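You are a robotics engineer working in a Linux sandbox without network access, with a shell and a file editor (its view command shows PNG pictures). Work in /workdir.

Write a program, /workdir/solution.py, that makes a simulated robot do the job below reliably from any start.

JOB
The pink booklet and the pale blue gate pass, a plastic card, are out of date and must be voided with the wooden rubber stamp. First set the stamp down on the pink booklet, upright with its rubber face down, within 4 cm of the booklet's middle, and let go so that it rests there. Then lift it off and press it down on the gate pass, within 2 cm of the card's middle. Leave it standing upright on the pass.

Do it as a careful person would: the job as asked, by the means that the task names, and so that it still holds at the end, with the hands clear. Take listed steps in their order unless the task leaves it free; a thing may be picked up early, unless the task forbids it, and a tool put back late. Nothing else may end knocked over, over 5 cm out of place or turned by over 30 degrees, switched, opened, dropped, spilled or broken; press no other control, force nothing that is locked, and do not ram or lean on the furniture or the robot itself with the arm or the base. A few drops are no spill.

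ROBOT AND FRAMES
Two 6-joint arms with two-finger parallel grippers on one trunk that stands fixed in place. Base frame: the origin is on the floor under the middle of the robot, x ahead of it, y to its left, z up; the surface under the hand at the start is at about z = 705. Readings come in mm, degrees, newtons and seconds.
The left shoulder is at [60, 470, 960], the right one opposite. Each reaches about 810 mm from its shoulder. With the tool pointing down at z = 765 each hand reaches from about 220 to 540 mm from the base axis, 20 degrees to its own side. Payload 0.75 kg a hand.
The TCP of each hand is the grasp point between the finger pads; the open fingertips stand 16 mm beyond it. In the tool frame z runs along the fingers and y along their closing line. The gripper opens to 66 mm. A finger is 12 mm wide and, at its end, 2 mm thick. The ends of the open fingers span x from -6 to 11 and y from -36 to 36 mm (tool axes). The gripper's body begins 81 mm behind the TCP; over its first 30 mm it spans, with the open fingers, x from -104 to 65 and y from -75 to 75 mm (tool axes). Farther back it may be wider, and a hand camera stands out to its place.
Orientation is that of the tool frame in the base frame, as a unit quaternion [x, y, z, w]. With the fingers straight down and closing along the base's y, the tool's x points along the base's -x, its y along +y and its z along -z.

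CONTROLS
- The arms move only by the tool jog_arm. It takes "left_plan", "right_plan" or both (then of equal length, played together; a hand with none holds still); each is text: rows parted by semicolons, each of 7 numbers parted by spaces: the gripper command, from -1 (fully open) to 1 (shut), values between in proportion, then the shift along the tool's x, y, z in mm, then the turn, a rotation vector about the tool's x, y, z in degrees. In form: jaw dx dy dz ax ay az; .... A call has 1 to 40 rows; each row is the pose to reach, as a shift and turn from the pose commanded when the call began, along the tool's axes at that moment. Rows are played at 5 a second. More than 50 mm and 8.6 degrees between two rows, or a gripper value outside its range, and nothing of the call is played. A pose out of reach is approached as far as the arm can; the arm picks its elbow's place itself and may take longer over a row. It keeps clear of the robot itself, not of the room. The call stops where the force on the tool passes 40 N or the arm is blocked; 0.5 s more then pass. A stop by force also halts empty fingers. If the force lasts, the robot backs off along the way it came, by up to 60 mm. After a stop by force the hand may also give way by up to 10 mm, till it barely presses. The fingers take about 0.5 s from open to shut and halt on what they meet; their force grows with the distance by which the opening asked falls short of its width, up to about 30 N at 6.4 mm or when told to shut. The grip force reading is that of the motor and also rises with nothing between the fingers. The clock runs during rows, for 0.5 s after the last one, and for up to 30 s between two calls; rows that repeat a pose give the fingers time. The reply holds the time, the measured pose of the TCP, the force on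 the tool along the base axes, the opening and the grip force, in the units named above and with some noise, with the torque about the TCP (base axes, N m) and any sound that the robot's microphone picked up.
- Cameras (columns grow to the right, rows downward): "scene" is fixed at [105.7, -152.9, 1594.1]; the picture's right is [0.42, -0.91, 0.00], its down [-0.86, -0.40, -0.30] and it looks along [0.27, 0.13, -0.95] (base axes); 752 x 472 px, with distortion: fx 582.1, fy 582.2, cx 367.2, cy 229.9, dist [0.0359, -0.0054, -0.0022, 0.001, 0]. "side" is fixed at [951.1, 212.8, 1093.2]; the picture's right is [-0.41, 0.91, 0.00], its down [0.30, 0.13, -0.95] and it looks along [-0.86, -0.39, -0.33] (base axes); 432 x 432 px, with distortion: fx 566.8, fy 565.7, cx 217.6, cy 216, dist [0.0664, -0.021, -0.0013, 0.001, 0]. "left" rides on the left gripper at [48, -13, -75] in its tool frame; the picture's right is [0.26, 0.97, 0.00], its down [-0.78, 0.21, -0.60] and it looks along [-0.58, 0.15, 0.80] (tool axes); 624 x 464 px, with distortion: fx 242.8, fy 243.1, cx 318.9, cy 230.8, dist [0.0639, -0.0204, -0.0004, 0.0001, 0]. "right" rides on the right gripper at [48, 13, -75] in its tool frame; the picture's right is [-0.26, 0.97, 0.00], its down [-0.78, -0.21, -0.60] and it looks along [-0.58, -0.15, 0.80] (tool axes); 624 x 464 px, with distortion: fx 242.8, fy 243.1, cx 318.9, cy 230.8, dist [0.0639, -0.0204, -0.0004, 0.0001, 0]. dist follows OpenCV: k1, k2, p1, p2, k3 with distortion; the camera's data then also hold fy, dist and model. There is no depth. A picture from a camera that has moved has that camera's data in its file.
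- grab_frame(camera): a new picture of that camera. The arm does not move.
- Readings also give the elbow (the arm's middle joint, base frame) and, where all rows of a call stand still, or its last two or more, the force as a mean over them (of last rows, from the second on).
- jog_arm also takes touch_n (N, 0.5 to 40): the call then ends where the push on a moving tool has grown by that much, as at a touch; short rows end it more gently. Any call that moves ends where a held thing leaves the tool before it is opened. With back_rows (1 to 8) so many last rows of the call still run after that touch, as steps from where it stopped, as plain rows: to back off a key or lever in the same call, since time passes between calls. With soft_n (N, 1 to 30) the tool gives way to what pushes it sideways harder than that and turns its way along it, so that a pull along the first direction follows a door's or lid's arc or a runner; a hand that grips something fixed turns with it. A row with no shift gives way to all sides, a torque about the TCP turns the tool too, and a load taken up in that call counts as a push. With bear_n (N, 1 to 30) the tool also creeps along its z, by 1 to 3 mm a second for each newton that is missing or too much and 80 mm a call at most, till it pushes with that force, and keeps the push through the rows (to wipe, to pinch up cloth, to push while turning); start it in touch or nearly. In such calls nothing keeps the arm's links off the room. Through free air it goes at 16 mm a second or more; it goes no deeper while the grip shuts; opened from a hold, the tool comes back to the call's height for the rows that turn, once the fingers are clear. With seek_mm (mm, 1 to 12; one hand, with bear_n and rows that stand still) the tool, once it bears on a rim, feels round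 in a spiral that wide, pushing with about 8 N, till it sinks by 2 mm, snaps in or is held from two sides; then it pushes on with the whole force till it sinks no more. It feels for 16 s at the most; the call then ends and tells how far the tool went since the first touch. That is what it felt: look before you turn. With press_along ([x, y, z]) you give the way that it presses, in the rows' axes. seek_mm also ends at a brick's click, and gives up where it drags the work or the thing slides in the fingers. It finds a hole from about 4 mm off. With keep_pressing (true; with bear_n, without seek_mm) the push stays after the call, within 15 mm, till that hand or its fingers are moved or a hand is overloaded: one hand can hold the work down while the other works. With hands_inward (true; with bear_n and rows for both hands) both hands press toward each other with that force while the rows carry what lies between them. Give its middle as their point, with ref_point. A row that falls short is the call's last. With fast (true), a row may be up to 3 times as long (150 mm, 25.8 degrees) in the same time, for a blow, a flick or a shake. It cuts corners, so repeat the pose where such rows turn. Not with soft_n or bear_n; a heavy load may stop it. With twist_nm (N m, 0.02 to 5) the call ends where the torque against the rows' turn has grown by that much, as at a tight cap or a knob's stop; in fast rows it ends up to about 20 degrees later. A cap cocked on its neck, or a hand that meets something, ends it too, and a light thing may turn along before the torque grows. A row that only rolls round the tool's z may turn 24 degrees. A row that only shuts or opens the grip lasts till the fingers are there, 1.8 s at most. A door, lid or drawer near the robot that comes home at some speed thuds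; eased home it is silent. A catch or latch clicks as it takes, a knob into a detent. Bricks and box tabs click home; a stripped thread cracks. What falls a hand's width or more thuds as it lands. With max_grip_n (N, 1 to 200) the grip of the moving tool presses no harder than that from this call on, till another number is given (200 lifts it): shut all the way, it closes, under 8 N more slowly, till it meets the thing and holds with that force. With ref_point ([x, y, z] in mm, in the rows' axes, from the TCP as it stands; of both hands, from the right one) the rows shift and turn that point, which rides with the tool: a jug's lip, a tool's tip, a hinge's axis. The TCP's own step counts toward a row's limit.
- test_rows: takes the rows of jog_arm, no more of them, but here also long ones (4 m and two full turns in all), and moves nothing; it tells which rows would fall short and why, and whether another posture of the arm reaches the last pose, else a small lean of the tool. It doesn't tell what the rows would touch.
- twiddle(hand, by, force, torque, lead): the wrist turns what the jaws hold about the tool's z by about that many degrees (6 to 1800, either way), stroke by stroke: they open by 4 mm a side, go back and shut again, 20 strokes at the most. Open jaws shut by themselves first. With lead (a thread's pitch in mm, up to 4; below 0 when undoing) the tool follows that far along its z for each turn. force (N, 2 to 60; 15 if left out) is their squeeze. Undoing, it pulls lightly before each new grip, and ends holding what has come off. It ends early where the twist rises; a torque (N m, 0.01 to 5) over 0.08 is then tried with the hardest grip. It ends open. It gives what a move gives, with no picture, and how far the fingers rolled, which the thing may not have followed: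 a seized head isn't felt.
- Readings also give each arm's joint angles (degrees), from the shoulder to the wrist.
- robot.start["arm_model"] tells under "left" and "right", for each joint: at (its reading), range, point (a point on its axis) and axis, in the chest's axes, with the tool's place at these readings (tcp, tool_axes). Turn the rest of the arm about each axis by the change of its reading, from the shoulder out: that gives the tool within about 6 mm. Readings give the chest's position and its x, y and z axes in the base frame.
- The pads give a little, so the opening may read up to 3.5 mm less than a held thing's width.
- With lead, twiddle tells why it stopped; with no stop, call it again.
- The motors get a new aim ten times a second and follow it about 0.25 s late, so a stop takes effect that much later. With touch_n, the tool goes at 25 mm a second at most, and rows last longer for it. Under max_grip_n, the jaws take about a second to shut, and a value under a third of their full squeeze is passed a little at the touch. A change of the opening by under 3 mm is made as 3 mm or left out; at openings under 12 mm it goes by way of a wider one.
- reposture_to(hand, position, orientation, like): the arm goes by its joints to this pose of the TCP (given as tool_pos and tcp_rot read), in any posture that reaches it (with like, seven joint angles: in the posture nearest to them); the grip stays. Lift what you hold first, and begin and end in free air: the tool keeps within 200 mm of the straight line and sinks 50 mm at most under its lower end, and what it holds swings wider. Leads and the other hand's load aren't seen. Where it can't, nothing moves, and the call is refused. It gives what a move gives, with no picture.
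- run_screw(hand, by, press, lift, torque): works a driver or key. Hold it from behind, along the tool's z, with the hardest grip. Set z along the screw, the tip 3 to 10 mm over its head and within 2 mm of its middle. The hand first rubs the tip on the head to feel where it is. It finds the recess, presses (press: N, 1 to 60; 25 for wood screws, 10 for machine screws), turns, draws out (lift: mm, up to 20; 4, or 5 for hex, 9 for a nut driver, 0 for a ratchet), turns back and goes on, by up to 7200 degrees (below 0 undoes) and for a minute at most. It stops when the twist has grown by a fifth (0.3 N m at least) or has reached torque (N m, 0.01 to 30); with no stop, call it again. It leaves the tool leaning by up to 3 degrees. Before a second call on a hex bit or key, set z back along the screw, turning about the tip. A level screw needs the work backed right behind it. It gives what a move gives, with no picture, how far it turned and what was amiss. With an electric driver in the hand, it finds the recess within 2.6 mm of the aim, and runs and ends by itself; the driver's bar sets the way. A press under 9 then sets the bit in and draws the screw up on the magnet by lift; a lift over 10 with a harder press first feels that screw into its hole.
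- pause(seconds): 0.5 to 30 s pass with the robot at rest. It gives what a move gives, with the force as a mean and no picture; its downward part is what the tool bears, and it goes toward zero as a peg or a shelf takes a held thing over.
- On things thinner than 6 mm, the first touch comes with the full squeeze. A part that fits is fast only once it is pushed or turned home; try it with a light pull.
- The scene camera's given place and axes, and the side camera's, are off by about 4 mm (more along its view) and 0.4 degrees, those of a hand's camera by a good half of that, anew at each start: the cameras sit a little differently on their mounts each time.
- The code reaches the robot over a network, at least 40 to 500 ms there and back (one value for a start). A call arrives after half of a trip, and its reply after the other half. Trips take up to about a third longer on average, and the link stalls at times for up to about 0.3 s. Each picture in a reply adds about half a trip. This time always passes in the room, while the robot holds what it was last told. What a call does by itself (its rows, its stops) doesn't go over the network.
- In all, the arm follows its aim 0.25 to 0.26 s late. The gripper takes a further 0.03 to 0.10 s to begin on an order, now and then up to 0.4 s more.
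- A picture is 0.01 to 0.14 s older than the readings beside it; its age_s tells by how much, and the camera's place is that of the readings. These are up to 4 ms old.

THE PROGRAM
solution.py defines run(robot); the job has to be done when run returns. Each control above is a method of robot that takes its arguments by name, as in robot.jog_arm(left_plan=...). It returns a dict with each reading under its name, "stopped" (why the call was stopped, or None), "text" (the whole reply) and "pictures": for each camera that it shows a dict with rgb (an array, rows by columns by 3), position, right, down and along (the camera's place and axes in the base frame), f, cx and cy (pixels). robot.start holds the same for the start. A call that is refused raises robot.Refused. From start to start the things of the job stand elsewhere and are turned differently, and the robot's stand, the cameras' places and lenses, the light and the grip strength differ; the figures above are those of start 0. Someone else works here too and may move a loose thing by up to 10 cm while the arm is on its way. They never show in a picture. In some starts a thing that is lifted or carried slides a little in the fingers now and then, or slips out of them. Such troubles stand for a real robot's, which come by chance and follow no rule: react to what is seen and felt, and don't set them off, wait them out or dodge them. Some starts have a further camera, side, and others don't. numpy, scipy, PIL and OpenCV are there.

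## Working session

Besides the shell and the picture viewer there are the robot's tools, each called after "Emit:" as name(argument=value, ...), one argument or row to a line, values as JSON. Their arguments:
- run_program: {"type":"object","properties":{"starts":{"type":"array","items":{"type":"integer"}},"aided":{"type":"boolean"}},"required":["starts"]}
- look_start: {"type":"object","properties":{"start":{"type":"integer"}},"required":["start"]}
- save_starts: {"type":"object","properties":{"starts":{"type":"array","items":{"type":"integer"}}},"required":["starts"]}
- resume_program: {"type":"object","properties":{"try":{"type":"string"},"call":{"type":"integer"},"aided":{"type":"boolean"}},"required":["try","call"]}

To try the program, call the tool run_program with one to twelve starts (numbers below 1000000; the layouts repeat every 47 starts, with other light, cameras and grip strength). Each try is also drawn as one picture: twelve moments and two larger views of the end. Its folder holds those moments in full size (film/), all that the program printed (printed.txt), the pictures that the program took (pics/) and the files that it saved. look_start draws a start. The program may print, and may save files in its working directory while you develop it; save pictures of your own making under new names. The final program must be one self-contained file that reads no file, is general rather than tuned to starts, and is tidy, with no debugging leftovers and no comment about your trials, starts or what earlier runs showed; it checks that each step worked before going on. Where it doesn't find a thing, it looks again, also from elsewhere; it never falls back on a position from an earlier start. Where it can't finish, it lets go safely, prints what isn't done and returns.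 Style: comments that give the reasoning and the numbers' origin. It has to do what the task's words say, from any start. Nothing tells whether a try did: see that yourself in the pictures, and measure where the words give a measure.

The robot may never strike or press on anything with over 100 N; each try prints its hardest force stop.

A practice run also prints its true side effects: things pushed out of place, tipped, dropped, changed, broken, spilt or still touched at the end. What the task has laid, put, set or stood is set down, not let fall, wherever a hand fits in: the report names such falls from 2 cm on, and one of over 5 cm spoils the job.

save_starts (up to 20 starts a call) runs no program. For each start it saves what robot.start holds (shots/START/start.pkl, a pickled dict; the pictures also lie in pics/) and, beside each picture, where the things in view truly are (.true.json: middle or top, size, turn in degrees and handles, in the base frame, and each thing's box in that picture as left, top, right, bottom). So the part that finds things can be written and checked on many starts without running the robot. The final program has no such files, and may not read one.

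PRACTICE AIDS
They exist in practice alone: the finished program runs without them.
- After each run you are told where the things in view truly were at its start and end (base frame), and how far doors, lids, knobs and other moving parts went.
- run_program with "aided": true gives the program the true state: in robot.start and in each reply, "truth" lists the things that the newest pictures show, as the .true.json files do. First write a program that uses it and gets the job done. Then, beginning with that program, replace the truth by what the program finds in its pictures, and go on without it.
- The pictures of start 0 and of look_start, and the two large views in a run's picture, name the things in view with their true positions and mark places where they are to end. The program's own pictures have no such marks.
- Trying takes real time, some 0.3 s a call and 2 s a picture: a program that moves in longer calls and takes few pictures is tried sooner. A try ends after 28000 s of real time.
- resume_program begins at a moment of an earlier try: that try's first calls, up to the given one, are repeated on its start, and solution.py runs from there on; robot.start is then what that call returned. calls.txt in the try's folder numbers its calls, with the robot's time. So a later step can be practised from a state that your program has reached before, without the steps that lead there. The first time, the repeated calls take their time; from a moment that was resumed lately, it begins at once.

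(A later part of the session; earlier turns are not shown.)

Emit:
run_program(
  starts=[200,201,202,203,204,205,206,207,208,209,210,211],
)

```text
start 200: the program ran to its end; ended at 111 s after 86 calls; force stops 0; side effects: none; picture: runs/026_start200/film.png
truly, at the start (base frame, mm): rubber stamp middle [345.0, -105.0, 744.0], turned -90.0 degrees; pink booklet middle [488.0, 84.0, 756.0], turned -138.0 degrees; expired gate pass middle [490.0, -24.0, 706.0], turned 164.0 degrees; sketch book middle [518.0, 262.0, 883.0], turned -91.0 degrees; garden catalogue middle [525.0, 276.0, 868.0], turned -91.0 degrees; bin bag roll middle [382.0, 198.0, 738.0], turned -93.0 degrees; rural architecture book middle [524.0, 290.0, 860.0], turned -91.0 degrees; stove catalogue middle [528.0, 303.0, 858.0], turned -91.0 degrees; ironwork catalogue middle [531.0, 314.0, 855.0], turned -91.0 degrees; stair catalogue middle [526.0, 338.0, 860.0], turned -91.0 degrees; roof light catalogue middle [533.0, 326.0, 853.0], turned -91.0 degrees; casement catalogue middle [531.0, 346.0, 858.0], turned -91.0 degrees; magazine file middle [518.0, 303.0, 862.0], turned -91.0 degrees; bin bag roll tail middle [345.0, 302.0, 710.0], its own corners [[306.0, 367.0, 705.0], [299.0, 247.0, 710.0], [384.0, 242.0, 708.0], [390.0, 362.0, 705.0]], 96% lying open
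truly, at the end (base frame, mm): rubber stamp middle [491.0, -21.0, 745.0], turned -100.0 degrees; pink booklet middle [487.0, 90.0, 756.0], turned -141.0 degrees; expired gate pass middle [490.0, -24.0, 706.0], turned 164.0 degrees; eraser middle [610.0, -485.0, 711.0], turned -20.0 degrees; drafting tape middle [630.0, -415.0, 714.0], turned -90.0 degrees; clutch pencil middle [640.0, -570.0, 710.0], turned 2.0 degrees; clutch pencil middle [640.0, -600.0, 710.0], turned -3.0 degrees; calculator clear key middle [590.0, -667.0, 722.0], slid to -0.0 (shut 0.0, open 3.0); stair catalogue middle [526.0, 338.0, 860.0], turned -91.0 degrees; casement catalogue middle [531.0, 346.0, 858.0], turned -91.0 degrees; calculator one key middle [616.0, -669.0, 722.0], slid to -0.0 (shut 0.0, open 3.0); calculator zero key middle [588.0, -693.0, 722.0], slid to -0.0 (shut 0.0, open 3.0); sketch book middle [518.0, 262.0, 883.0], turned -91.0 degrees; roof light catalogue middle [533.0, 326.0, 853.0], turned -91.0 degrees; ironwork catalogue middle [531.0, 314.0, 855.0], turned -91.0 degrees; stove catalogue middle [528.0, 303.0, 858.0], turned -91.0 degrees
truly, parts that move: calculator clear key slides from 0 (shut) to 3 (open) mm: -0 at the start, -0 to -0 on the way, -0 at the end; calculator one key slides from 0 (shut) to 3 (open) mm: -0 at the start, -0 to -0 on the way, -0 at the end; calculator zero key slides from 0 (shut) to 3 (open) mm: -0 at the start, -0 to -0 on the way, -0 at the end; drafting machine beam slides from -420 (shut) to 20 (open) mm: 0 at the start, -0.1 to 0 on the way, -0.1 at the end; drawing lamp upper arm turns from -5 (shut) to 35 (open) degrees: -0 at the start, -0 to -0 on the way, -0 at the end
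The stamp stands 19 mm from the middle of the booklet.
The stamp stands 4 mm from the middle of the gate pass.

start 201: the program ran to its end; ended at 136 s after 97 calls; force stops 0; side effects: none; picture: runs/026_start201/film.png
truly, at the start (base frame, mm): rubber stamp middle [452.0, -182.0, 744.0], turned -90.0 degrees; pink booklet middle [438.0, 84.0, 756.0], turned -138.0 degrees; expired gate pass middle [347.0, -152.0, 706.0], turned 113.0 degrees; sketch book middle [468.0, 263.0, 883.0], turned -91.0 degrees; rural architecture book middle [474.0, 290.0, 860.0], turned -91.0 degrees; bin bag roll middle [332.0, 198.0, 738.0], turned -93.0 degrees; stair catalogue middle [476.0, 338.0, 860.0], turned -91.0 degrees; magazine file middle [468.0, 303.0, 862.0], turned -91.0 degrees; drafting tape middle [580.0, -415.0, 714.0], turned -90.0 degrees; bin bag roll tail middle [295.0, 302.0, 710.0], its own corners [[255.0, 367.0, 705.0], [249.0, 247.0, 710.0], [334.0, 242.0, 708.0], [340.0, 362.0, 705.0]], 96% lying open; eraser middle [560.0, -485.0, 711.0], turned -20.0 degrees; filled bin bag middle [665.0, -165.0, 781.0]; drafting machine beam middle [638.0, 109.0, 740.0], slid to 0.0 (shut -420.0, open 20.0); clutch pencil middle [590.0, -570.0, 710.0], turned 2.0 degrees; clutch pencil middle [590.0, -600.0, 710.0], turned -3.0 degrees; calculator clear key middle [540.0, -667.0, 722.0], slid to -0.0 (shut 0.0, open 3.0)
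truly, at the end (base frame, mm): rubber stamp middle [346.0, -155.0, 745.0], turned -67.0 degrees; pink booklet middle [444.0, 84.0, 756.0], turned -138.0 degrees; expired gate pass middle [347.0, -152.0, 706.0], turned 113.0 degrees; eraser middle [560.0, -485.0, 711.0], turned -20.0 degrees; drafting tape middle [580.0, -415.0, 714.0], turned -90.0 degrees; clutch pencil middle [590.0, -570.0, 710.0], turned 2.0 degrees; clutch pencil middle [590.0, -600.0, 710.0], turned -3.0 degrees; calculator clear key middle [540.0, -667.0, 722.0], slid to -0.0 (shut 0.0, open 3.0); stair catalogue middle [476.0, 338.0, 860.0], turned -91.0 degrees; calculator one key middle [566.0, -669.0, 722.0], slid to -0.0 (shut 0.0, open 3.0); sketch book middle [468.0, 263.0, 883.0], turned -91.0 degrees; calculator four key middle [592.0, -671.0, 722.0], slid to -0.0 (shut 0.0, open 3.0); rural architecture book middle [474.0, 290.0, 860.0], turned -91.0 degrees; calculator two key middle [564.0, -695.0, 722.0], slid to -0.0 (shut 0.0, open 3.0); calculator seven key middle [618.0, -672.0, 722.0], slid to -0.0 (shut 0.0, open 3.0); calculator five key middle [590.0, -697.0, 722.0], slid to -0.0 (shut 0.0, open 3.0)
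truly, parts that move: drafting machine beam slides from -420 (shut) to 20 (open) mm: 0 at the start, -0.1 to 0 on the way, -0 at the end; calculator clear key slides from 0 (shut) to 3 (open) mm: -0 at the start, -0 to -0 on the way, -0 at the end; folded drafting arm protractor head turns from -45 (shut) to 45 (open) degrees: -0 at the start, -0 to -0 on the way, -0 at the end; calculator zero key slides from 0 (shut) to 3 (open) mm: -0 at the start, -0 to -0 on the way, -0 at the end; calculator equals key slides from 0 (shut) to 3 (open) mm: -0 at the start, -0 to -0 on the way, -0 at the end; calculator three key slides from 0 (shut) to 3 (open) mm: -0 at the start, -0 to -0 on the way, -0 at the end; calculator plus key slides from 0 (shut) to 3 (open) mm: -0 at the start, -0 to -0 on the way, -0 at the end; drawing lamp upper arm turns from -5 (shut) to 35 (open) degrees: -0 at the start, -0 to -0 on the way, -0 at the end
The stamp stands 15 mm from the middle of the booklet.
The stamp stands 2 mm from the middle of the gate pass.

start 202: the program ran to its end; ended at 245 s after 144 calls; force stops 0; side effects: stamp tipped; pink leaflet was pushed out of place; stamp was dropped, not set down; stamp was not pressed home; picture: runs/026_start202/film.png
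truly, at the start (base frame, mm): rubber stamp middle [326.0, -170.0, 744.0], turned -90.0 degrees; pink booklet middle [388.0, 84.0, 756.0], turned -138.0 degrees; expired gate pass middle [279.0, -63.0, 706.0], turned -136.0 degrees; sketch book middle [418.0, 262.0, 883.0], turned -91.0 degrees; garden catalogue middle [425.0, 276.0, 868.0], turned -91.0 degrees; rural architecture book middle [424.0, 290.0, 860.0], turned -91.0 degrees; stove catalogue middle [428.0, 303.0, 858.0], turned -91.0 degrees; bin bag roll middle [282.0, 198.0, 738.0], turned -93.0 degrees; ironwork catalogue middle [431.0, 314.0, 855.0], turned -91.0 degrees; magazine file middle [418.0, 303.0, 862.0], turned -91.0 degrees; roof light catalogue middle [433.0, 326.0, 853.0], turned -91.0 degrees; stair catalogue middle [426.0, 338.0, 860.0], turned -91.0 degrees; filled bin bag middle [615.0, -165.0, 781.0]; casement catalogue middle [431.0, 346.0, 858.0], turned -91.0 degrees; drafting machine beam middle [588.0, 108.0, 740.0], slid to 0.0 (shut -420.0, open 20.0); drafting tape middle [530.0, -415.0, 714.0], turned -90.0 degrees
truly, at the end (base frame, mm): rubber stamp middle [265.0, -69.0, 721.0], turned 30.0 degrees; pink booklet middle [411.0, 12.0, 706.0], turned 175.0 degrees; expired gate pass middle [240.0, -50.0, 706.0], turned -125.0 degrees; drafting tape middle [530.0, -415.0, 714.0], turned -90.0 degrees; eraser middle [510.0, -485.0, 711.0], turned -20.0 degrees; stair catalogue middle [426.0, 338.0, 860.0], turned -91.0 degrees; casement catalogue middle [431.0, 346.0, 858.0], turned -91.0 degrees; roof light catalogue middle [433.0, 326.0, 853.0], turned -91.0 degrees; sketch book middle [418.0, 262.0, 883.0], turned -91.0 degrees; ironwork catalogue middle [431.0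, 314.0, 855.0], turned -91.0 degrees; filled bin bag middle [615.0, -165.0, 781.0]; stove catalogue middle [428.0, 303.0, 858.0], turned -91.0 degrees; rural architecture book middle [424.0, 290.0, 860.0], turned -91.0 degrees; garden catalogue middle [425.0, 276.0, 868.0], turned -91.0 degrees; clutch pencil middle [540.0, -570.0, 710.0], turned 2.0 degrees; magazine file middle [418.0, 303.0, 862.0], turned -91.0 degrees
truly, parts that move: drafting machine beam slides from -420 (shut) to 20 (open) mm: 0 at the start, -0.1 to 0 on the way, -0 at the end; folded drafting arm protractor head turns from -45 (shut) to 45 (open) degrees: -0 at the start, -0 to -0 on the way, -0 at the end; calculator clear key slides from 0 (shut) to 3 (open) mm: -0 at the start, -0 to -0 on the way, -0 at the end; calculator one key slides from 0 (shut) to 3 (open) mm: -0 at the start, -0 to -0 on the way, -0 at the end; calculator four key slides from 0 (shut) to 3 (open) mm: -0 at the start, -0 to -0 on the way, -0 at the end; calculator zero key slides from 0 (shut) to 3 (open) mm: -0 at the start, -0 to -0 on the way, -0 at the end; calculator two key slides from 0 (shut) to 3 (open) mm: -0 at the start, -0 to -0 on the way, -0 at the end; calculator seven key slides from 0 (shut) to 3 (open) mm: -0 at the start, -0 to -0 on the way, -0 at the end
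The stamp stands 16 mm from the middle of the booklet.
Trying again: the right arm was stopped: stopped in row 6 (right hand): the held thing left the tool; the commanded pose is now the measured one.
Trying again: the gate pass is nowhere to be seen.
Trying again: the gate pass is nowhere to be seen.
Trying again: the gate pass is nowhere to be seen.
Trying again: the gate pass is nowhere to be seen.
Trying again: the gate pass is nowhere to be seen.
Trying again: the gate pass is nowhere to be seen.
Trying again: the gate pass is nowhere to be seen.
Trying again: the gate pass is nowhere to be seen.
Trying again: the gate pass is nowhere to be seen.
Not stamped: the gate pass, as the stamp could not be set on the gate pass.

start 203: the program ran to its end; ended at 137 s after 118 calls; force stops 0; side effects: none; picture: runs/026_start203/film.png
truly, at the start (base frame, mm): rubber stamp middle [346.0, -19.0, 744.0], turned -90.0 degrees; pink booklet middle [488.0, 84.0, 756.0], turned -138.0 degrees; expired gate pass middle [407.0, -183.0, 706.0], turned 20.0 degrees; sketch book middle [518.0, 262.0, 883.0], turned -91.0 degrees; garden catalogue middle [525.0, 276.0, 868.0], turned -91.0 degrees; bin bag roll middle [382.0, 198.0, 738.0], turned -93.0 degrees; rural architecture book middle [524.0, 290.0, 860.0], turned -91.0 degrees; ironwork catalogue middle [531.0, 314.0, 855.0], turned -91.0 degrees; stair catalogue middle [526.0, 338.0, 860.0], turned -91.0 degrees; roof light catalogue middle [533.0, 326.0, 853.0], turned -91.0 degrees; magazine file middle [518.0, 303.0, 862.0], turned -91.0 degrees; bin bag roll tail middle [345.0, 302.0, 710.0], its own corners [[306.0, 367.0, 705.0], [299.0, 247.0, 710.0], [384.0, 242.0, 708.0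], [390.0, 362.0, 705.0]], 96% lying open
truly, at the end (base frame, mm): rubber stamp middle [406.0, -183.0, 745.0], turned -114.0 degrees; pink booklet middle [489.0, 85.0, 756.0], turned -138.0 degrees; expired gate pass middle [407.0, -183.0, 706.0], turned 20.0 degrees; eraser middle [610.0, -485.0, 711.0], turned -20.0 degrees; drafting tape middle [630.0, -415.0, 714.0], turned -90.0 degrees; clutch pencil middle [640.0, -570.0, 710.0], turned 2.0 degrees; clutch pencil middle [640.0, -600.0, 710.0], turned -3.0 degrees; calculator clear key middle [590.0, -667.0, 722.0], slid to -0.0 (shut 0.0, open 3.0); calculator one key middle [616.0, -669.0, 722.0], slid to -0.0 (shut 0.0, open 3.0); calculator zero key middle [588.0, -693.0, 722.0], slid to -0.0 (shut 0.0, open 3.0); stair catalogue middle [526.0, 338.0, 860.0], turned -91.0 degrees; calculator four key middle [642.0, -671.0, 722.0], slid to -0.0 (shut 0.0, open 3.0); calculator two key middle [614.0, -695.0, 722.0], slid to -0.0 (shut 0.0, open 3.0); calculator equals key middle [586.0, -719.0, 722.0], slid to -0.0 (shut 0.0, open 3.0); sketch book middle [518.0, 262.0, 883.0], turned -91.0 degrees; roof light catalogue middle [533.0, 326.0, 853.0], turned -91.0 degrees
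truly, parts that move: calculator four key slides from 0 (shut) to 3 (open) mm: -0 at the start, -0 to -0 on the way, -0 at the end; calculator seven key slides from 0 (shut) to 3 (open) mm: -0 at the start, -0 to -0 on the way, -0 at the end; calculator eight key slides from 0 (shut) to 3 (open) mm: -0 at the start, -0 to -0 on the way, -0 at the end; drafting machine beam slides from -420 (shut) to 20 (open) mm: 0 at the start, 0 to 0 on the way, 0 at the end; drawing lamp upper arm turns from -5 (shut) to 35 (open) degrees: -0 at the start, -0 to -0 on the way, -0 at the end; calculator clear key slides from 0 (shut) to 3 (open) mm: -0 at the start, -0 to -0 on the way, -0 at the end; calculator one key slides from 0 (shut) to 3 (open) mm: -0 at the start, -0 to -0 on the way, -0 at the end; calculator zero key slides from 0 (shut) to 3 (open) mm: -0 at the start, -0 to -0 on the way, -0 at the end
Trying again: the stamp slid in the fingers.
The stamp stands 19 mm from the middle of the booklet.
The stamp stands 0 mm from the middle of the gate pass.

start 204: the program ran to its end; ended at 101 s after 87 calls; force stops 0; side effects: none; picture: runs/026_start204/film.png
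truly, at the start (base frame, mm): rubber stamp middle [312.0, -141.0, 744.0], turned -90.0 degrees; pink booklet middle [438.0, 84.0, 756.0], turned -138.0 degrees; expired gate pass middle [455.0, -77.0, 706.0], turned -84.0 degrees; sketch book middle [468.0, 263.0, 883.0], turned -91.0 degrees; filled bin bag middle [665.0, -165.0, 781.0]; bin bag roll middle [332.0, 198.0, 738.0], turned -93.0 degrees; drafting tape middle [580.0, -415.0, 714.0], turned -90.0 degrees; magazine file middle [468.0, 303.0, 862.0], turned -91.0 degrees; stair catalogue middle [476.0, 338.0, 860.0], turned -91.0 degrees; eraser middle [560.0, -485.0, 711.0], turned -20.0 degrees; bin bag roll tail middle [295.0, 302.0, 710.0], its own corners [[255.0, 367.0, 705.0], [249.0, 247.0, 710.0], [334.0, 242.0, 708.0], [340.0, 362.0, 705.0]], 96% lying open; drafting machine beam middle [638.0, 109.0, 740.0], slid to 0.0 (shut -420.0, open 20.0); clutch pencil middle [590.0, -570.0, 710.0], turned 2.0 degrees; clutch pencil middle [590.0, -600.0, 710.0], turned -3.0 degrees; drawing lamp upper arm middle [783.0, -9.0, 1080.0], turned to -0.0 degrees (shut -5.0, open 35.0); drawing lamp lower arm middle [927.0, -268.0, 881.0], turned to -0.0 degrees (shut -25.0, open 5.0)
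truly, at the end (base frame, mm): rubber stamp middle [458.0, -75.0, 745.0], turned -120.0 degrees; pink booklet middle [440.0, 86.0, 756.0], turned -138.0 degrees; expired gate pass middle [455.0, -77.0, 706.0], turned -84.0 degrees; eraser middle [560.0, -485.0, 711.0], turned -20.0 degrees; drafting tape middle [580.0, -415.0, 714.0], turned -90.0 degrees; clutch pencil middle [590.0, -570.0, 710.0], turned 2.0 degrees; clutch pencil middle [590.0, -600.0, 710.0], turned -3.0 degrees; calculator clear key middle [540.0, -667.0, 722.0], slid to -0.0 (shut 0.0, open 3.0); calculator one key middle [566.0, -669.0, 722.0], slid to -0.0 (shut 0.0, open 3.0); stair catalogue middle [476.0, 338.0, 860.0], turned -91.0 degrees; calculator four key middle [592.0, -671.0, 722.0], slid to -0.0 (shut 0.0, open 3.0); sketch book middle [468.0, 263.0, 883.0], turned -91.0 degrees; calculator two key middle [564.0, -695.0, 722.0], slid to -0.0 (shut 0.0, open 3.0); calculator seven key middle [618.0, -672.0, 722.0], slid to -0.0 (shut 0.0, open 3.0); calculator five key middle [590.0, -697.0, 722.0], slid to -0.0 (shut 0.0, open 3.0); calculator three key middle [562.0, -721.0, 722.0], slid to -0.0 (shut 0.0, open 3.0)
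truly, parts that move: drafting machine beam slides from -420 (shut) to 20 (open) mm: 0 at the start, -0.1 to 0 on the way, -0.1 at the end; drawing lamp upper arm turns from -5 (shut) to 35 (open) degrees: -0 at the start, -0 to -0 on the way, -0 at the end; drawing lamp lower arm turns from -25 (shut) to 5 (open) degrees: -0 at the start, -0 to -0 on the way, -0 at the end; calculator clear key slides from 0 (shut) to 3 (open) mm: -0 at the start, -0 to -0 on the way, -0 at the end; calculator one key slides from 0 (shut) to 3 (open) mm: -0 at the start, -0 to -0 on the way, -0 at the end; calculator zero key slides from 0 (shut) to 3 (open) mm: -0 at the start, -0 to -0 on the way, -0 at the end; calculator four key slides from 0 (shut) to 3 (open) mm: -0 at the start, -0 to -0 on the way, -0 at the end; calculator two key slides from 0 (shut) to 3 (open) mm: -0 at the start, -0 to -0 on the way, -0 at the end
The stamp stands 16 mm from the middle of the booklet.
The stamp stands 3 mm from the middle of the gate pass.

start 205: the program ran to its end; ended at 113 s after 94 calls; force stops 0; side effects: none; picture: runs/026_start205/film.png
truly, at the start (base frame, mm): rubber stamp middle [351.0, -282.0, 744.0], turned -90.0 degrees; pink booklet middle [488.0, 34.0, 756.0], turned -138.0 degrees; expired gate pass middle [455.0, -225.0, 706.0], turned -179.0 degrees; sketch book middle [518.0, 213.0, 883.0], turned -91.0 degrees; garden catalogue middle [525.0, 226.0, 868.0], turned -91.0 degrees; rural architecture book middle [524.0, 240.0, 860.0], turned -91.0 degrees; bin bag roll middle [382.0, 148.0, 738.0], turned -93.0 degrees; stove catalogue middle [528.0, 253.0, 858.0], turned -91.0 degrees; ironwork catalogue middle [531.0, 264.0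, 855.0], turned -91.0 degrees; magazine file middle [518.0, 253.0, 862.0], turned -91.0 degrees; roof light catalogue middle [533.0, 276.0, 853.0], turned -91.0 degrees; stair catalogue middle [526.0, 288.0, 860.0], turned -91.0 degrees; casement catalogue middle [531.0, 296.0, 858.0], turned -91.0 degrees; bin bag roll tail middle [345.0, 252.0, 710.0], its own corners [[305.0, 317.0, 705.0], [299.0, 197.0, 710.0], [384.0, 192.0, 708.0], [390.0, 312.0, 705.0]], 96% lying open; drafting machine beam middle [688.0, 59.0, 740.0], slid to 0.0 (shut -420.0, open 20.0); drafting tape middle [630.0, -465.0, 714.0], turned -90.0 degrees
truly, at the end (base frame, mm): rubber stamp middle [457.0, -223.0, 745.0], turned -116.0 degrees; pink booklet middle [489.0, 37.0, 756.0], turned -138.0 degrees; expired gate pass middle [455.0, -225.0, 706.0], turned -179.0 degrees; drafting tape middle [630.0, -465.0, 714.0], turned -90.0 degrees; eraser middle [610.0, -535.0, 711.0], turned -20.0 degrees; clutch pencil middle [640.0, -620.0, 710.0], turned 2.0 degrees; clutch pencil middle [640.0, -650.0, 710.0], turned -3.0 degrees; filled bin bag middle [715.0, -215.0, 781.0]; stair catalogue middle [526.0, 288.0, 860.0], turned -91.0 degrees; casement catalogue middle [531.0, 296.0, 858.0], turned -91.0 degrees; calculator clear key middle [590.0, -717.0, 722.0], slid to -0.0 (shut 0.0, open 3.0); roof light catalogue middle [533.0, 276.0, 853.0], turned -91.0 degrees; ironwork catalogue middle [531.0, 264.0, 855.0], turned -91.0 degrees; stove catalogue middle [528.0, 253.0, 858.0], turned -91.0 degrees; sketch book middle [518.0, 213.0, 883.0], turned -91.0 degrees; rural architecture book middle [524.0, 240.0, 860.0], turned -91.0 degrees
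truly, parts that move: drafting machine beam slides from -420 (shut) to 20 (open) mm: 0 at the start, -0.2 to 0 on the way, -0.2 at the end; calculator clear key slides from 0 (shut) to 3 (open) mm: -0 at the start, -0 to -0 on the way, -0 at the end
The stamp stands 17 mm from the middle of the booklet.
The stamp stands 3 mm from the middle of the gate pass.

start 206: the program ran to its end; ended at 106 s after 86 calls; force stops 0; side effects: none; picture: runs/026_start206/film.png
truly, at the start (base frame, mm): rubber stamp middle [434.0, -195.0, 744.0], turned -90.0 degrees; pink booklet middle [438.0, 34.0, 756.0], turned -138.0 degrees; expired gate pass middle [438.0, -77.0, 706.0], turned 137.0 degrees; sketch book middle [468.0, 212.0, 883.0], turned -91.0 degrees; bin bag roll middle [332.0, 148.0, 738.0], turned -93.0 degrees; rural architecture book middle [474.0, 240.0, 860.0], turned -91.0 degrees; stove catalogue middle [478.0, 253.0, 858.0], turned -91.0 degrees; ironwork catalogue middle [481.0, 264.0, 855.0], turned -91.0 degrees; roof light catalogue middle [483.0, 276.0, 853.0], turned -91.0 degrees; stair catalogue middle [476.0, 288.0, 860.0], turned -91.0 degrees; magazine file middle [468.0, 253.0, 862.0], turned -91.0 degrees; bin bag roll tail middle [295.0, 252.0, 710.0], its own corners [[255.0, 317.0, 705.0], [249.0, 197.0, 710.0], [334.0, 192.0, 708.0], [340.0, 312.0, 705.0]], 96% lying open; filled bin bag middle [665.0, -215.0, 781.0]
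truly, at the end (base frame, mm): rubber stamp middle [443.0, -80.0, 745.0], turned -81.0 degrees; pink booklet middle [439.0, 37.0, 756.0], turned -138.0 degrees; expired gate pass middle [438.0, -77.0, 706.0], turned 137.0 degrees; drafting tape middle [580.0, -465.0, 714.0], turned -90.0 degrees; eraser middle [560.0, -535.0, 711.0], turned -20.0 degrees; clutch pencil middle [590.0, -620.0, 710.0], turned 2.0 degrees; clutch pencil middle [590.0, -650.0, 710.0], turned -3.0 degrees; calculator clear key middle [540.0, -717.0, 722.0], slid to -0.0 (shut 0.0, open 3.0); stair catalogue middle [476.0, 288.0, 860.0], turned -91.0 degrees; filled bin bag middle [665.0, -215.0, 781.0]; calculator one key middle [566.0, -719.0, 722.0], slid to -0.0 (shut 0.0, open 3.0); roof light catalogue middle [483.0, 276.0, 853.0], turned -91.0 degrees; calculator four key middle [592.0, -721.0, 722.0], slid to -0.0 (shut 0.0, open 3.0); ironwork catalogue middle [481.0, 264.0, 855.0], turned -91.0 degrees; stove catalogue middle [478.0, 253.0, 858.0], turned -91.0 degrees; sketch book middle [468.0, 212.0, 883.0], turned -91.0 degrees
truly, parts that move: folded drafting arm protractor head turns from -45 (shut) to 45 (open) degrees: -0 at the start, -0 to -0 on the way, -0 at the end; drafting machine beam slides from -420 (shut) to 20 (open) mm: 0 at the start, -0.1 to 0 on the way, -0.1 at the end; drawing lamp upper arm turns from -5 (shut) to 35 (open) degrees: -0 at the start, -0 to -0 on the way, -0 at the end; calculator clear key slides from 0 (shut) to 3 (open) mm: -0 at the start, -0 to -0 on the way, -0 at the end; calculator one key slides from 0 (shut) to 3 (open) mm: -0 at the start, -0 to -0 on the way, -0 at the end; calculator four key slides from 0 (shut) to 3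 (open) mm: -0 at the start, -0 to -0 on the way, -0 at the end
The stamp stands 17 mm from the middle of the booklet.
The stamp stands 6 mm from the middle of the gate pass.

start 207: the program ran to its end; ended at 97 s after 87 calls; force stops 0; side effects: none; picture: runs/026_start207/film.png
truly, at the start (base frame, mm): rubber stamp middle [335.0, -205.0, 744.0], turned -90.0 degrees; pink booklet middle [438.0, 34.0, 756.0], turned -138.0 degrees; expired gate pass middle [440.0, -94.0, 706.0], turned 47.0 degrees; sketch book middle [468.0, 213.0, 883.0], turned -91.0 degrees; bin bag roll middle [332.0, 148.0, 738.0], turned -93.0 degrees; magazine file middle [468.0, 253.0, 862.0], turned -91.0 degrees; stair catalogue middle [476.0, 288.0, 860.0], turned -91.0 degrees; bin bag roll tail middle [295.0, 252.0, 710.0], its own corners [[255.0, 317.0, 705.0], [249.0, 197.0, 710.0], [334.0, 192.0, 708.0], [340.0, 312.0, 705.0]], 96% lying open; drafting machine beam middle [638.0, 59.0, 740.0], slid to 0.0 (shut -420.0, open 20.0); filled bin bag middle [665.0, -215.0, 781.0]; drafting tape middle [580.0, -465.0, 714.0], turned -90.0 degrees
truly, at the end (base frame, mm): rubber stamp middle [444.0, -81.0, 745.0], turned -111.0 degrees; pink booklet middle [438.0, 36.0, 756.0], turned -139.0 degrees; expired gate pass middle [440.0, -94.0, 706.0], turned 47.0 degrees; drafting tape middle [580.0, -465.0, 714.0], turned -90.0 degrees; eraser middle [560.0, -535.0, 711.0], turned -20.0 degrees; clutch pencil middle [590.0, -620.0, 710.0], turned 2.0 degrees; clutch pencil middle [590.0, -650.0, 710.0], turned -3.0 degrees; stair catalogue middle [476.0, 288.0, 860.0], turned -91.0 degrees; calculator clear key middle [540.0, -717.0, 722.0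], slid to -0.0 (shut 0.0, open 3.0); filled bin bag middle [665.0, -215.0, 781.0]; calculator one key middle [566.0, -719.0, 722.0], slid to -0.0 (shut 0.0, open 3.0); sketch book middle [468.0, 213.0, 883.0], turned -91.0 degrees; calculator four key middle [592.0, -721.0, 722.0], slid to -0.0 (shut 0.0, open 3.0); calculator two key middle [564.0, -745.0, 722.0], slid to -0.0 (shut 0.0, open 3.0); calculator seven key middle [618.0, -722.0, 722.0], slid to -0.0 (shut 0.0, open 3.0); calculator five key middle [590.0, -747.0, 722.0], slid to -0.0 (shut 0.0, open 3.0)
truly, parts that move: drafting machine beam slides from -420 (shut) to 20 (open) mm: 0 at the start, 0 to 0.1 on the way, 0.1 at the end; calculator clear key slides from 0 (shut) to 3 (open) mm: -0 at the start, -0 to -0 on the way, -0 at the end; calculator zero key slides from 0 (shut) to 3 (open) mm: -0 at the start, -0 to -0 on the way, -0 at the end; calculator two key slides from 0 (shut) to 3 (open) mm: -0 at the start, -0 to -0 on the way, -0 at the end; calculator equals key slides from 0 (shut) to 3 (open) mm: -0 at the start, -0 to -0 on the way, -0 at the end; calculator three key slides from 0 (shut) to 3 (open) mm: -0 at the start, -0 to -0 on the way, -0 at the end; drawing lamp upper arm turns from -5 (shut) to 35 (open) degrees: -0 at the start, -0 to -0 on the way, -0 at the end; calculator one key slides from 0 (shut) to 3 (open) mm: -0 at the start, -0 to -0 on the way, -0 at the end
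The stamp stands 17 mm from the middle of the booklet.
The stamp stands 13 mm from the middle of the gate pass.

start 208: the program ran to its end; ended at 134 s after 90 calls; force stops 0; side effects: none; picture: runs/026_start208/film.png
truly, at the start (base frame, mm): rubber stamp middle [381.0, -199.0, 744.0], turned -90.0 degrees; pink booklet middle [488.0, 84.0, 756.0], turned -138.0 degrees; expired gate pass middle [407.0, -72.0, 706.0], turned 118.0 degrees; sketch book middle [518.0, 262.0, 883.0], turned -91.0 degrees; bin bag roll middle [382.0, 198.0, 738.0], turned -93.0 degrees; rural architecture book middle [524.0, 290.0, 860.0], turned -91.0 degrees; stove catalogue middle [528.0, 303.0, 858.0], turned -91.0 degrees; ironwork catalogue middle [531.0, 314.0, 855.0], turned -91.0 degrees; roof light catalogue middle [533.0, 326.0, 853.0], turned -91.0 degrees; stair catalogue middle [526.0, 338.0, 860.0], turned -91.0 degrees; magazine file middle [518.0, 303.0, 862.0], turned -91.0 degrees; casement catalogue middle [531.0, 346.0, 858.0], turned -91.0 degrees; bin bag roll tail middle [345.0, 302.0, 710.0], its own corners [[306.0, 367.0, 705.0], [299.0, 247.0, 710.0], [384.0, 242.0, 708.0], [390.0, 362.0, 705.0]], 96% lying open; filled bin bag middle [715.0, -165.0, 781.0]; drafting machine beam middle [688.0, 108.0, 740.0], slid to 0.0 (shut -420.0, open 20.0); drafting tape middle [630.0, -415.0, 714.0], turned -90.0 degrees
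truly, at the end (base frame, mm): rubber stamp middle [409.0, -68.0, 745.0], turned -87.0 degrees; pink booklet middle [486.0, 91.0, 756.0], turned -137.0 degrees; expired gate pass middle [407.0, -72.0, 706.0], turned 118.0 degrees; eraser middle [610.0, -485.0, 711.0], turned -20.0 degrees; drafting tape middle [630.0, -415.0, 714.0], turned -90.0 degrees; clutch pencil middle [640.0, -570.0, 710.0], turned 2.0 degrees; clutch pencil middle [640.0, -600.0, 710.0], turned -3.0 degrees; calculator clear key middle [590.0, -667.0, 722.0], slid to -0.0 (shut 0.0, open 3.0); stair catalogue middle [526.0, 338.0, 860.0], turned -91.0 degrees; casement catalogue middle [531.0, 346.0, 858.0], turned -91.0 degrees; calculator one key middle [616.0, -669.0, 722.0], slid to -0.0 (shut 0.0, open 3.0); calculator zero key middle [588.0, -693.0, 722.0], slid to -0.0 (shut 0.0, open 3.0); sketch book middle [518.0, 262.0, 883.0], turned -91.0 degrees; roof light catalogue middle [533.0, 326.0, 853.0], turned -91.0 degrees; ironwork catalogue middle [531.0, 314.0, 855.0], turned -91.0 degrees; stove catalogue middle [528.0, 303.0, 858.0], turned -91.0 degrees
truly, parts that move: drafting machine beam slides from -420 (shut) to 20 (open) mm: 0 at the start, -0.1 to 0 on the way, -0 at the end; drawing lamp upper arm turns from -5 (shut) to 35 (open) degrees: -0 at the start, -0 to -0 on the way, -0 at the end; calculator clear key slides from 0 (shut) to 3 (open) mm: -0 at the start, -0 to -0 on the way, -0 at the end; calculator one key slides from 0 (shut) to 3 (open) mm: -0 at the start, -0 to -0 on the way, -0 at the end; calculator zero key slides from 0 (shut) to 3 (open) mm: -0 at the start, -0 to -0 on the way, -0 at the end
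The stamp stands 19 mm from the middle of the booklet.
The stamp stands 5 mm from the middle of the gate pass.

start 209: the program ran to its end; ended at 103 s after 88 calls; force stops 0; side effects: none; picture: runs/026_start209/film.png
truly, at the start (base frame, mm): rubber stamp middle [359.0, -105.0, 744.0], turned -90.0 degrees; pink booklet middle [438.0, 84.0, 756.0], turned -138.0 degrees; expired gate pass middle [340.0, -10.0, 706.0], turned -5.0 degrees; sketch book middle [468.0, 262.0, 883.0], turned -91.0 degrees; rural architecture book middle [474.0, 290.0, 860.0], turned -91.0 degrees; stove catalogue middle [478.0, 303.0, 858.0], turned -91.0 degrees; ironwork catalogue middle [481.0, 314.0, 855.0], turned -91.0 degrees; roof light catalogue middle [483.0, 326.0, 853.0], turned -91.0 degrees; stair catalogue middle [476.0, 338.0, 860.0], turned -91.0 degrees; magazine file middle [468.0, 303.0, 862.0], turned -91.0 degrees; casement catalogue middle [481.0, 346.0, 858.0], turned -91.0 degrees; bin bag roll middle [332.0, 198.0, 738.0], turned -93.0 degrees; bin bag roll tail middle [295.0, 302.0, 710.0], its own corners [[256.0, 367.0, 705.0], [249.0, 247.0, 710.0], [334.0, 242.0, 708.0], [340.0, 362.0, 705.0]], 96% lying open; filled bin bag middle [665.0, -165.0, 781.0]; drafting machine beam middle [638.0, 108.0, 740.0], slid to 0.0 (shut -420.0, open 20.0); drafting tape middle [580.0, -415.0, 714.0], turned -90.0 degrees
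truly, at the end (base frame, mm): rubber stamp middle [342.0, -9.0, 745.0], turned -83.0 degrees; pink booklet middle [438.0, 89.0, 756.0], turned -138.0 degrees; expired gate pass middle [340.0, -10.0, 706.0], turned -5.0 degrees; eraser middle [560.0, -485.0, 711.0], turned -20.0 degrees; drafting tape middle [580.0, -415.0, 714.0], turned -90.0 degrees; clutch pencil middle [590.0, -570.0, 710.0], turned 2.0 degrees; clutch pencil middle [590.0, -600.0, 710.0], turned -3.0 degrees; stair catalogue middle [476.0, 338.0, 860.0], turned -91.0 degrees; casement catalogue middle [481.0, 346.0, 858.0], turned -91.0 degrees; calculator one key middle [566.0, -669.0, 722.0], slid to -0.0 (shut 0.0, open 3.0); sketch book middle [468.0, 262.0, 883.0], turned -91.0 degrees; roof light catalogue middle [483.0, 326.0, 853.0], turned -91.0 degrees; ironwork catalogue middle [481.0, 314.0, 855.0], turned -91.0 degrees; stove catalogue middle [478.0, 303.0, 858.0], turned -91.0 degrees; calculator four key middle [592.0, -671.0, 722.0], slid to -0.0 (shut 0.0, open 3.0); rural architecture book middle [474.0, 290.0, 860.0], turned -91.0 degrees
truly, parts that move: drafting machine beam slides from -420 (shut) to 20 (open) mm: 0 at the start, -0.1 to 0 on the way, -0 at the end; calculator clear key slides from 0 (shut) to 3 (open) mm: -0 at the start, -0 to -0 on the way, -0 at the end; calculator one key slides from 0 (shut) to 3 (open) mm: -0 at the start, -0 to -0 on the way, -0 at the end; calculator zero key slides from 0 (shut) to 3 (open) mm: -0 at the start, -0 to -0 on the way, -0 at the end; folded drafting arm protractor head turns from -45 (shut) to 45 (open) degrees: -0 at the start, -0 to -0 on the way, -0 at the end; calculator four key slides from 0 (shut) to 3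 (open) mm: -0 at the start, -0 to -0 on the way, -0 at the end
The stamp stands 17 mm from the middle of the booklet.
The stamp stands 3 mm from the middle of the gate pass.

start 210: the program ran to its end; ended at 103 s after 90 calls; force stops 0; side effects: none; picture: runs/026_start210/film.png
truly, at the start (base frame, mm): rubber stamp middle [325.0, -63.0, 744.0], turned -90.0 degrees; pink booklet middle [438.0, 84.0, 756.0], turned -138.0 degrees; expired gate pass middle [407.0, -218.0, 706.0], turned -98.0 degrees; sketch book middle [468.0, 263.0, 883.0], turned -91.0 degrees; rural architecture book middle [474.0, 290.0, 860.0], turned -91.0 degrees; bin bag roll middle [332.0, 198.0, 738.0], turned -93.0 degrees; roof light catalogue middle [483.0, 326.0, 853.0], turned -91.0 degrees; stair catalogue middle [476.0, 338.0, 860.0], turned -91.0 degrees; magazine file middle [468.0, 303.0, 862.0], turned -91.0 degrees; bin bag roll tail middle [295.0, 302.0, 710.0], its own corners [[255.0, 367.0, 705.0], [249.0, 247.0, 710.0], [334.0, 242.0, 708.0], [340.0, 362.0, 705.0]], 96% lying open; filled bin bag middle [665.0, -165.0, 781.0]; drafting machine beam middle [638.0, 109.0, 740.0], slid to 0.0 (shut -420.0, open 20.0); drafting tape middle [580.0, -415.0, 714.0], turned -90.0 degrees
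truly, at the end (base frame, mm): rubber stamp middle [405.0, -219.0, 745.0], turned -125.0 degrees; pink booklet middle [438.0, 84.0, 756.0], turned -138.0 degrees; expired gate pass middle [407.0, -218.0, 706.0], turned -98.0 degrees; eraser middle [560.0, -485.0, 711.0], turned -20.0 degrees; drafting tape middle [580.0, -415.0, 714.0], turned -90.0 degrees; clutch pencil middle [590.0, -570.0, 710.0], turned 2.0 degrees; clutch pencil middle [590.0, -600.0, 710.0], turned -3.0 degrees; calculator clear key middle [540.0, -667.0, 722.0], slid to -0.0 (shut 0.0, open 3.0); calculator one key middle [566.0, -669.0, 722.0], slid to -0.0 (shut 0.0, open 3.0); calculator zero key middle [538.0, -693.0, 722.0], slid to -0.0 (shut 0.0, open 3.0); stair catalogue middle [476.0, 338.0, 860.0], turned -91.0 degrees; calculator four key middle [592.0, -671.0, 722.0], slid to -0.0 (shut 0.0, open 3.0); casement catalogue middle [481.0, 346.0, 858.0], turned -91.0 degrees; calculator two key middle [564.0, -695.0, 722.0], slid to -0.0 (shut 0.0, open 3.0); sketch book middle [468.0, 263.0, 883.0], turned -91.0 degrees; roof light catalogue middle [483.0, 326.0, 853.0], turned -91.0 degrees
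truly, parts that move: drafting machine beam slides from -420 (shut) to 20 (open) mm: 0 at the start, 0 to 0.1 on the way, 0.1 at the end; folded drafting arm protractor head turns from -45 (shut) to 45 (open) degrees: -0 at the start, -0 to -0 on the way, -0 at the end; calculator clear key slides from 0 (shut) to 3 (open) mm: -0 at the start, -0 to -0 on the way, -0 at the end; calculator zero key slides from 0 (shut) to 3 (open) mm: -0 at the start, -0 to -0 on the way, -0 at the end; calculator equals key slides from 0 (shut) to 3 (open) mm: -0 at the start, -0 to -0 on the way, -0 at the end; calculator plus key slides from 0 (shut) to 3 (open) mm: -0 at the start, -0 to -0 on the way, -0 at the end; calculator minus key slides from 0 (shut) to 3 (open) mm: -0 at the start, -0 to -0 on the way, -0 at the end; drawing lamp upper arm turns from -5 (shut) to 35 (open) degrees: -0 at the start, -0 to -0 on the way, -0 at the end
The stamp stands 14 mm from the middle of the booklet.
The stamp stands 2 mm from the middle of the gate pass.

start 211: the program ran to its end; ended at 101 s after 92 calls; force stops 0; side effects: none; picture: runs/026_start211/film.png
truly, at the start (base frame, mm): rubber stamp middle [311.0, -217.0, 744.0], turned -90.0 degrees; pink booklet middle [438.0, 84.0, 756.0], turned -138.0 degrees; expired gate pass middle [387.0, -183.0, 706.0], turned 61.0 degrees; sketch book middle [468.0, 262.0, 883.0], turned -91.0 degrees; drafting tape middle [580.0, -415.0, 714.0], turned -90.0 degrees; rural architecture book middle [474.0, 290.0, 860.0], turned -91.0 degrees; filled bin bag middle [665.0, -165.0, 781.0]; eraser middle [560.0, -485.0, 711.0], turned -20.0 degrees; stove catalogue middle [478.0, 303.0, 858.0], turned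 -91.0 degrees; bin bag roll middle [332.0, 198.0, 738.0], turned -93.0 degrees; ironwork catalogue middle [481.0, 314.0, 855.0], turned -91.0 degrees; roof light catalogue middle [483.0, 326.0, 853.0], turned -91.0 degrees; stair catalogue middle [476.0, 338.0, 860.0], turned -91.0 degrees; magazine file middle [468.0, 303.0, 862.0], turned -91.0 degrees; casement catalogue middle [481.0, 346.0, 858.0], turned -91.0 degrees; clutch pencil middle [590.0, -570.0, 710.0], turned 2.0 degrees
truly, at the end (base frame, mm): rubber stamp middle [386.0, -183.0, 745.0], turned -116.0 degrees; pink booklet middle [438.0, 84.0, 756.0], turned -138.0 degrees; expired gate pass middle [387.0, -183.0, 706.0], turned 61.0 degrees; eraser middle [560.0, -485.0, 711.0], turned -20.0 degrees; drafting tape middle [580.0, -415.0, 714.0], turned -90.0 degrees; clutch pencil middle [590.0, -570.0, 710.0], turned 2.0 degrees; clutch pencil middle [590.0, -600.0, 710.0], turned -3.0 degrees; calculator clear key middle [540.0, -667.0, 722.0], slid to -0.0 (shut 0.0, open 3.0); calculator one key middle [566.0, -669.0, 722.0], slid to -0.0 (shut 0.0, open 3.0); calculator zero key middle [538.0, -693.0, 722.0], slid to -0.0 (shut 0.0, open 3.0); calculator four key middle [592.0, -671.0, 722.0], slid to -0.0 (shut 0.0, open 3.0); calculator two key middle [564.0, -695.0, 722.0], slid to -0.0 (shut 0.0, open 3.0); stair catalogue middle [476.0, 338.0, 860.0], turned -91.0 degrees; casement catalogue middle [481.0, 346.0, 858.0], turned -91.0 degrees; calculator equals key middle [536.0, -719.0, 722.0], slid to -0.0 (shut 0.0, open 3.0); calculator seven key middle [618.0, -673.0, 722.0], slid to -0.0 (shut 0.0, open 3.0)
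truly, parts that move: calculator clear key slides from 0 (shut) to 3 (open) mm: -0 at the start, -0 to -0 on the way, -0 at the end; calculator one key slides from 0 (shut) to 3 (open) mm: -0 at the start, -0 to -0 on the way, -0 at the end; calculator zero key slides from 0 (shut) to 3 (open) mm: -0 at the start, -0 to -0 on the way, -0 at the end; calculator two key slides from 0 (shut) to 3 (open) mm: -0 at the start, -0 to -0 on the way, -0 at the end; calculator equals key slides from 0 (shut) to 3 (open) mm: -0 at the start, -0 to -0 on the way, -0 at the end; folded drafting arm protractor head turns from -45 (shut) to 45 (open) degrees: -0 at the start, -0 to -0 on the way, -0 at the end; drafting machine beam slides from -420 (shut) to 20 (open) mm: 0 at the start, -0.1 to 0 on the way, -0.1 at the end; drawing lamp upper arm turns from -5 (shut) to 35 (open) degrees: -0 at the start, -0 to -0 on the way, -0 at the end
The stamp stands 18 mm from the middle of the booklet.
The stamp stands 3 mm from the middle of the gate pass.
```

View /workdir/runs/026_start202/film.png

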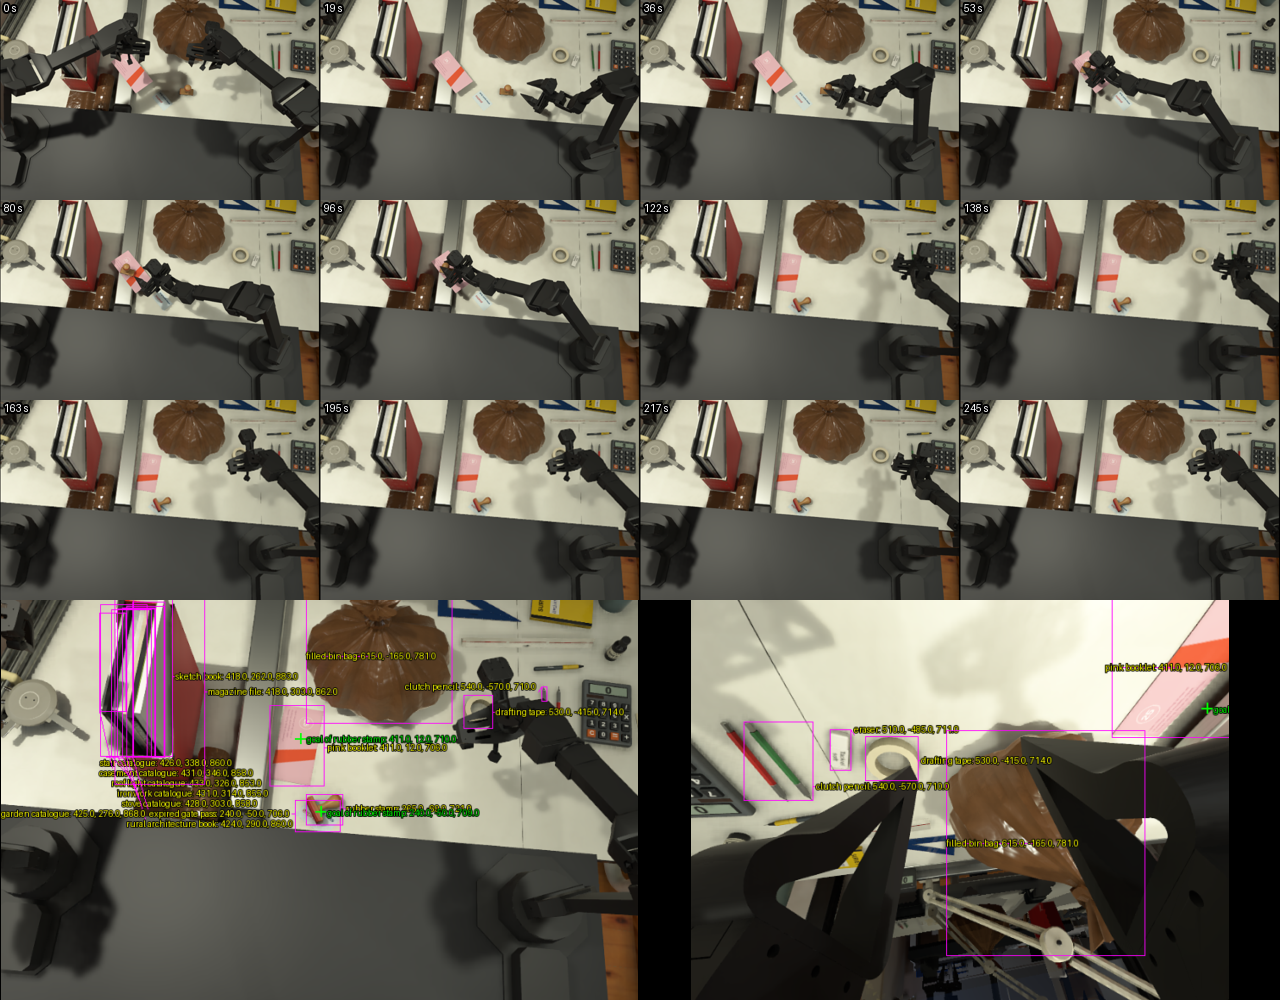

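```bash
cd /workdir/runs/026_start202; ls . pics film | head -120; cut -c1-260 calls.txt | sed -n 40,85p; cat ../../dev/sh.py
```

```text
.:
calls.txt
film
film.png
pics
printed.txt
solution.py

film:
00_0s.png
01_19s.png
02_36s.png
03_53s.png
04_80s.png
05_96s.png
06_122s.png
07_138s.png
08_163s.png
09_195s.png
10_217s.png
11_245s.png

pics:
000_left.json
000_left.png
000_right.json
000_right.png
000_scene.json
000_scene.png
000_side.json
000_side.png
005_scene.json
005_scene.png
009_scene.json
009_scene.png
010_right.json
010_right.png
012_right.json
012_right.png
017_right.json
017_right.png
021_right.json
021_right.png
023_right.json
023_right.png
024_scene.json
024_scene.png
026_right.json
026_right.png
027_scene.json
027_scene.png
029_right.json
029_right.png
030_scene.json
030_scene.png
032_right.json
032_right.png
033_scene.json
033_scene.png
035_right.json
035_right.png
036_scene.json
036_scene.png
038_right.json
038_right.png
043_right.json
043_right.png
047_right.json
047_right.png
050_scene.json
050_scene.png
053_scene.json
053_scene.png
054_right.json
054_right.png
056_right.json
056_right.png
061_right.json
061_right.png
065_right.json
065_right.png
067_right.json
067_right.png
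068_scene.json
068_scene.png
074_scene.json
074_scene.png
076_right.json
076_right.png
079_right.json
079_right.png
081_right.json
081_right.png
085_scene.json
085_scene.png
087_right.json
087_right.png
090_right.json
090_right.png
092_right.json
092_right.png
096_scene.json
096_scene.png
098_right.json
098_right.png
100_right.json
100_right.png
103_right.json
103_right.png
106_scene.json
106_scene.png
108_right.json
108_right.png
110_right.json
110_right.png
113_right.json
113_right.png
116_scene.json
116_scene.png
118_right.json
40 69.0 s jog_arm
41 69.5 s grab_frame
42 71.4 s jog_arm
43 73.8 s reposture_to
44 74.3 s grab_frame
45 77.0 s reposture_to
46 79.2 s jog_arm
47 79.7 s grab_frame
48 80.6 s grab_frame
49 83.1 s jog_arm
50 83.6 s grab_frame
51 85.9 s jog_arm
52 87.5 s jog_arm
53 88.8 s jog_arm
54 89.3 s grab_frame
55 91.0 s jog_arm
56 92.8 s jog_arm
57 93.3 s grab_frame
58 95.1 s jog_arm
59 95.7 s grab_frame
60 96.5 s grab_frame
61 100.4 s jog_arm
62 102.3 s jog_arm
63 104.5 s jog_arm
64 106.8 s reposture_to
65 107.3 s grab_frame
66 111.1 s reposture_to
67 111.6 s grab_frame
68 114.0 s reposture_to
69 114.6 s grab_frame
70 117.0 s reposture_to
71 117.5 s grab_frame
72 119.9 s jog_arm
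73 122.4 s reposture_to
74 123.0 s grab_frame
75 126.6 s reposture_to
76 127.2 s grab_frame
77 129.8 s reposture_to
78 130.3 s grab_frame
79 132.7 s reposture_to
80 133.2 s grab_frame
81 135.7 s jog_arm
82 138.1 s reposture_to
83 138.5 s grab_frame
84 142.1 s reposture_to
85 142.7 s grab_frame
import sys,logs;from mont import mont
exec(''.join(open(f).read() for f in('p1_geom.py','p2_view.py','p3_stamp.py')))
# usage: sh.py RUN idx... : scene pictures are shown from above, hand pictures halved
ims=[];L=None
for a in sys.argv[1:]:
    if '_' in a: L=logs.load(a);continue
    mark=a.endswith('m');t,c,p,o=L[int(a.rstrip('m'))];v=View(p)
    if c=='scene':
        rgb,cl=v.from_above([v.rgb,v.clear],np.array([200,-330.]),np.array([620,230.]),706,1.4)
        if mark: rgb[...,2]+=(1-cl)*90
        im=np.clip(rgb,0,255).astype(np.uint8).transpose(1,0,2)[::-1,::-1].copy()
    else: im=cv2.resize(p['rgb'][::-1,::-1],(401,298),interpolation=cv2.INTER_AREA)
    cv2.putText(im,a,(4,18),0,.6,(255,255,0),2);ims.append(im)
mont(ims,min(len(ims),3 if len(ims)!=4 and len(ims)<7 else 4),'m1.png')
```

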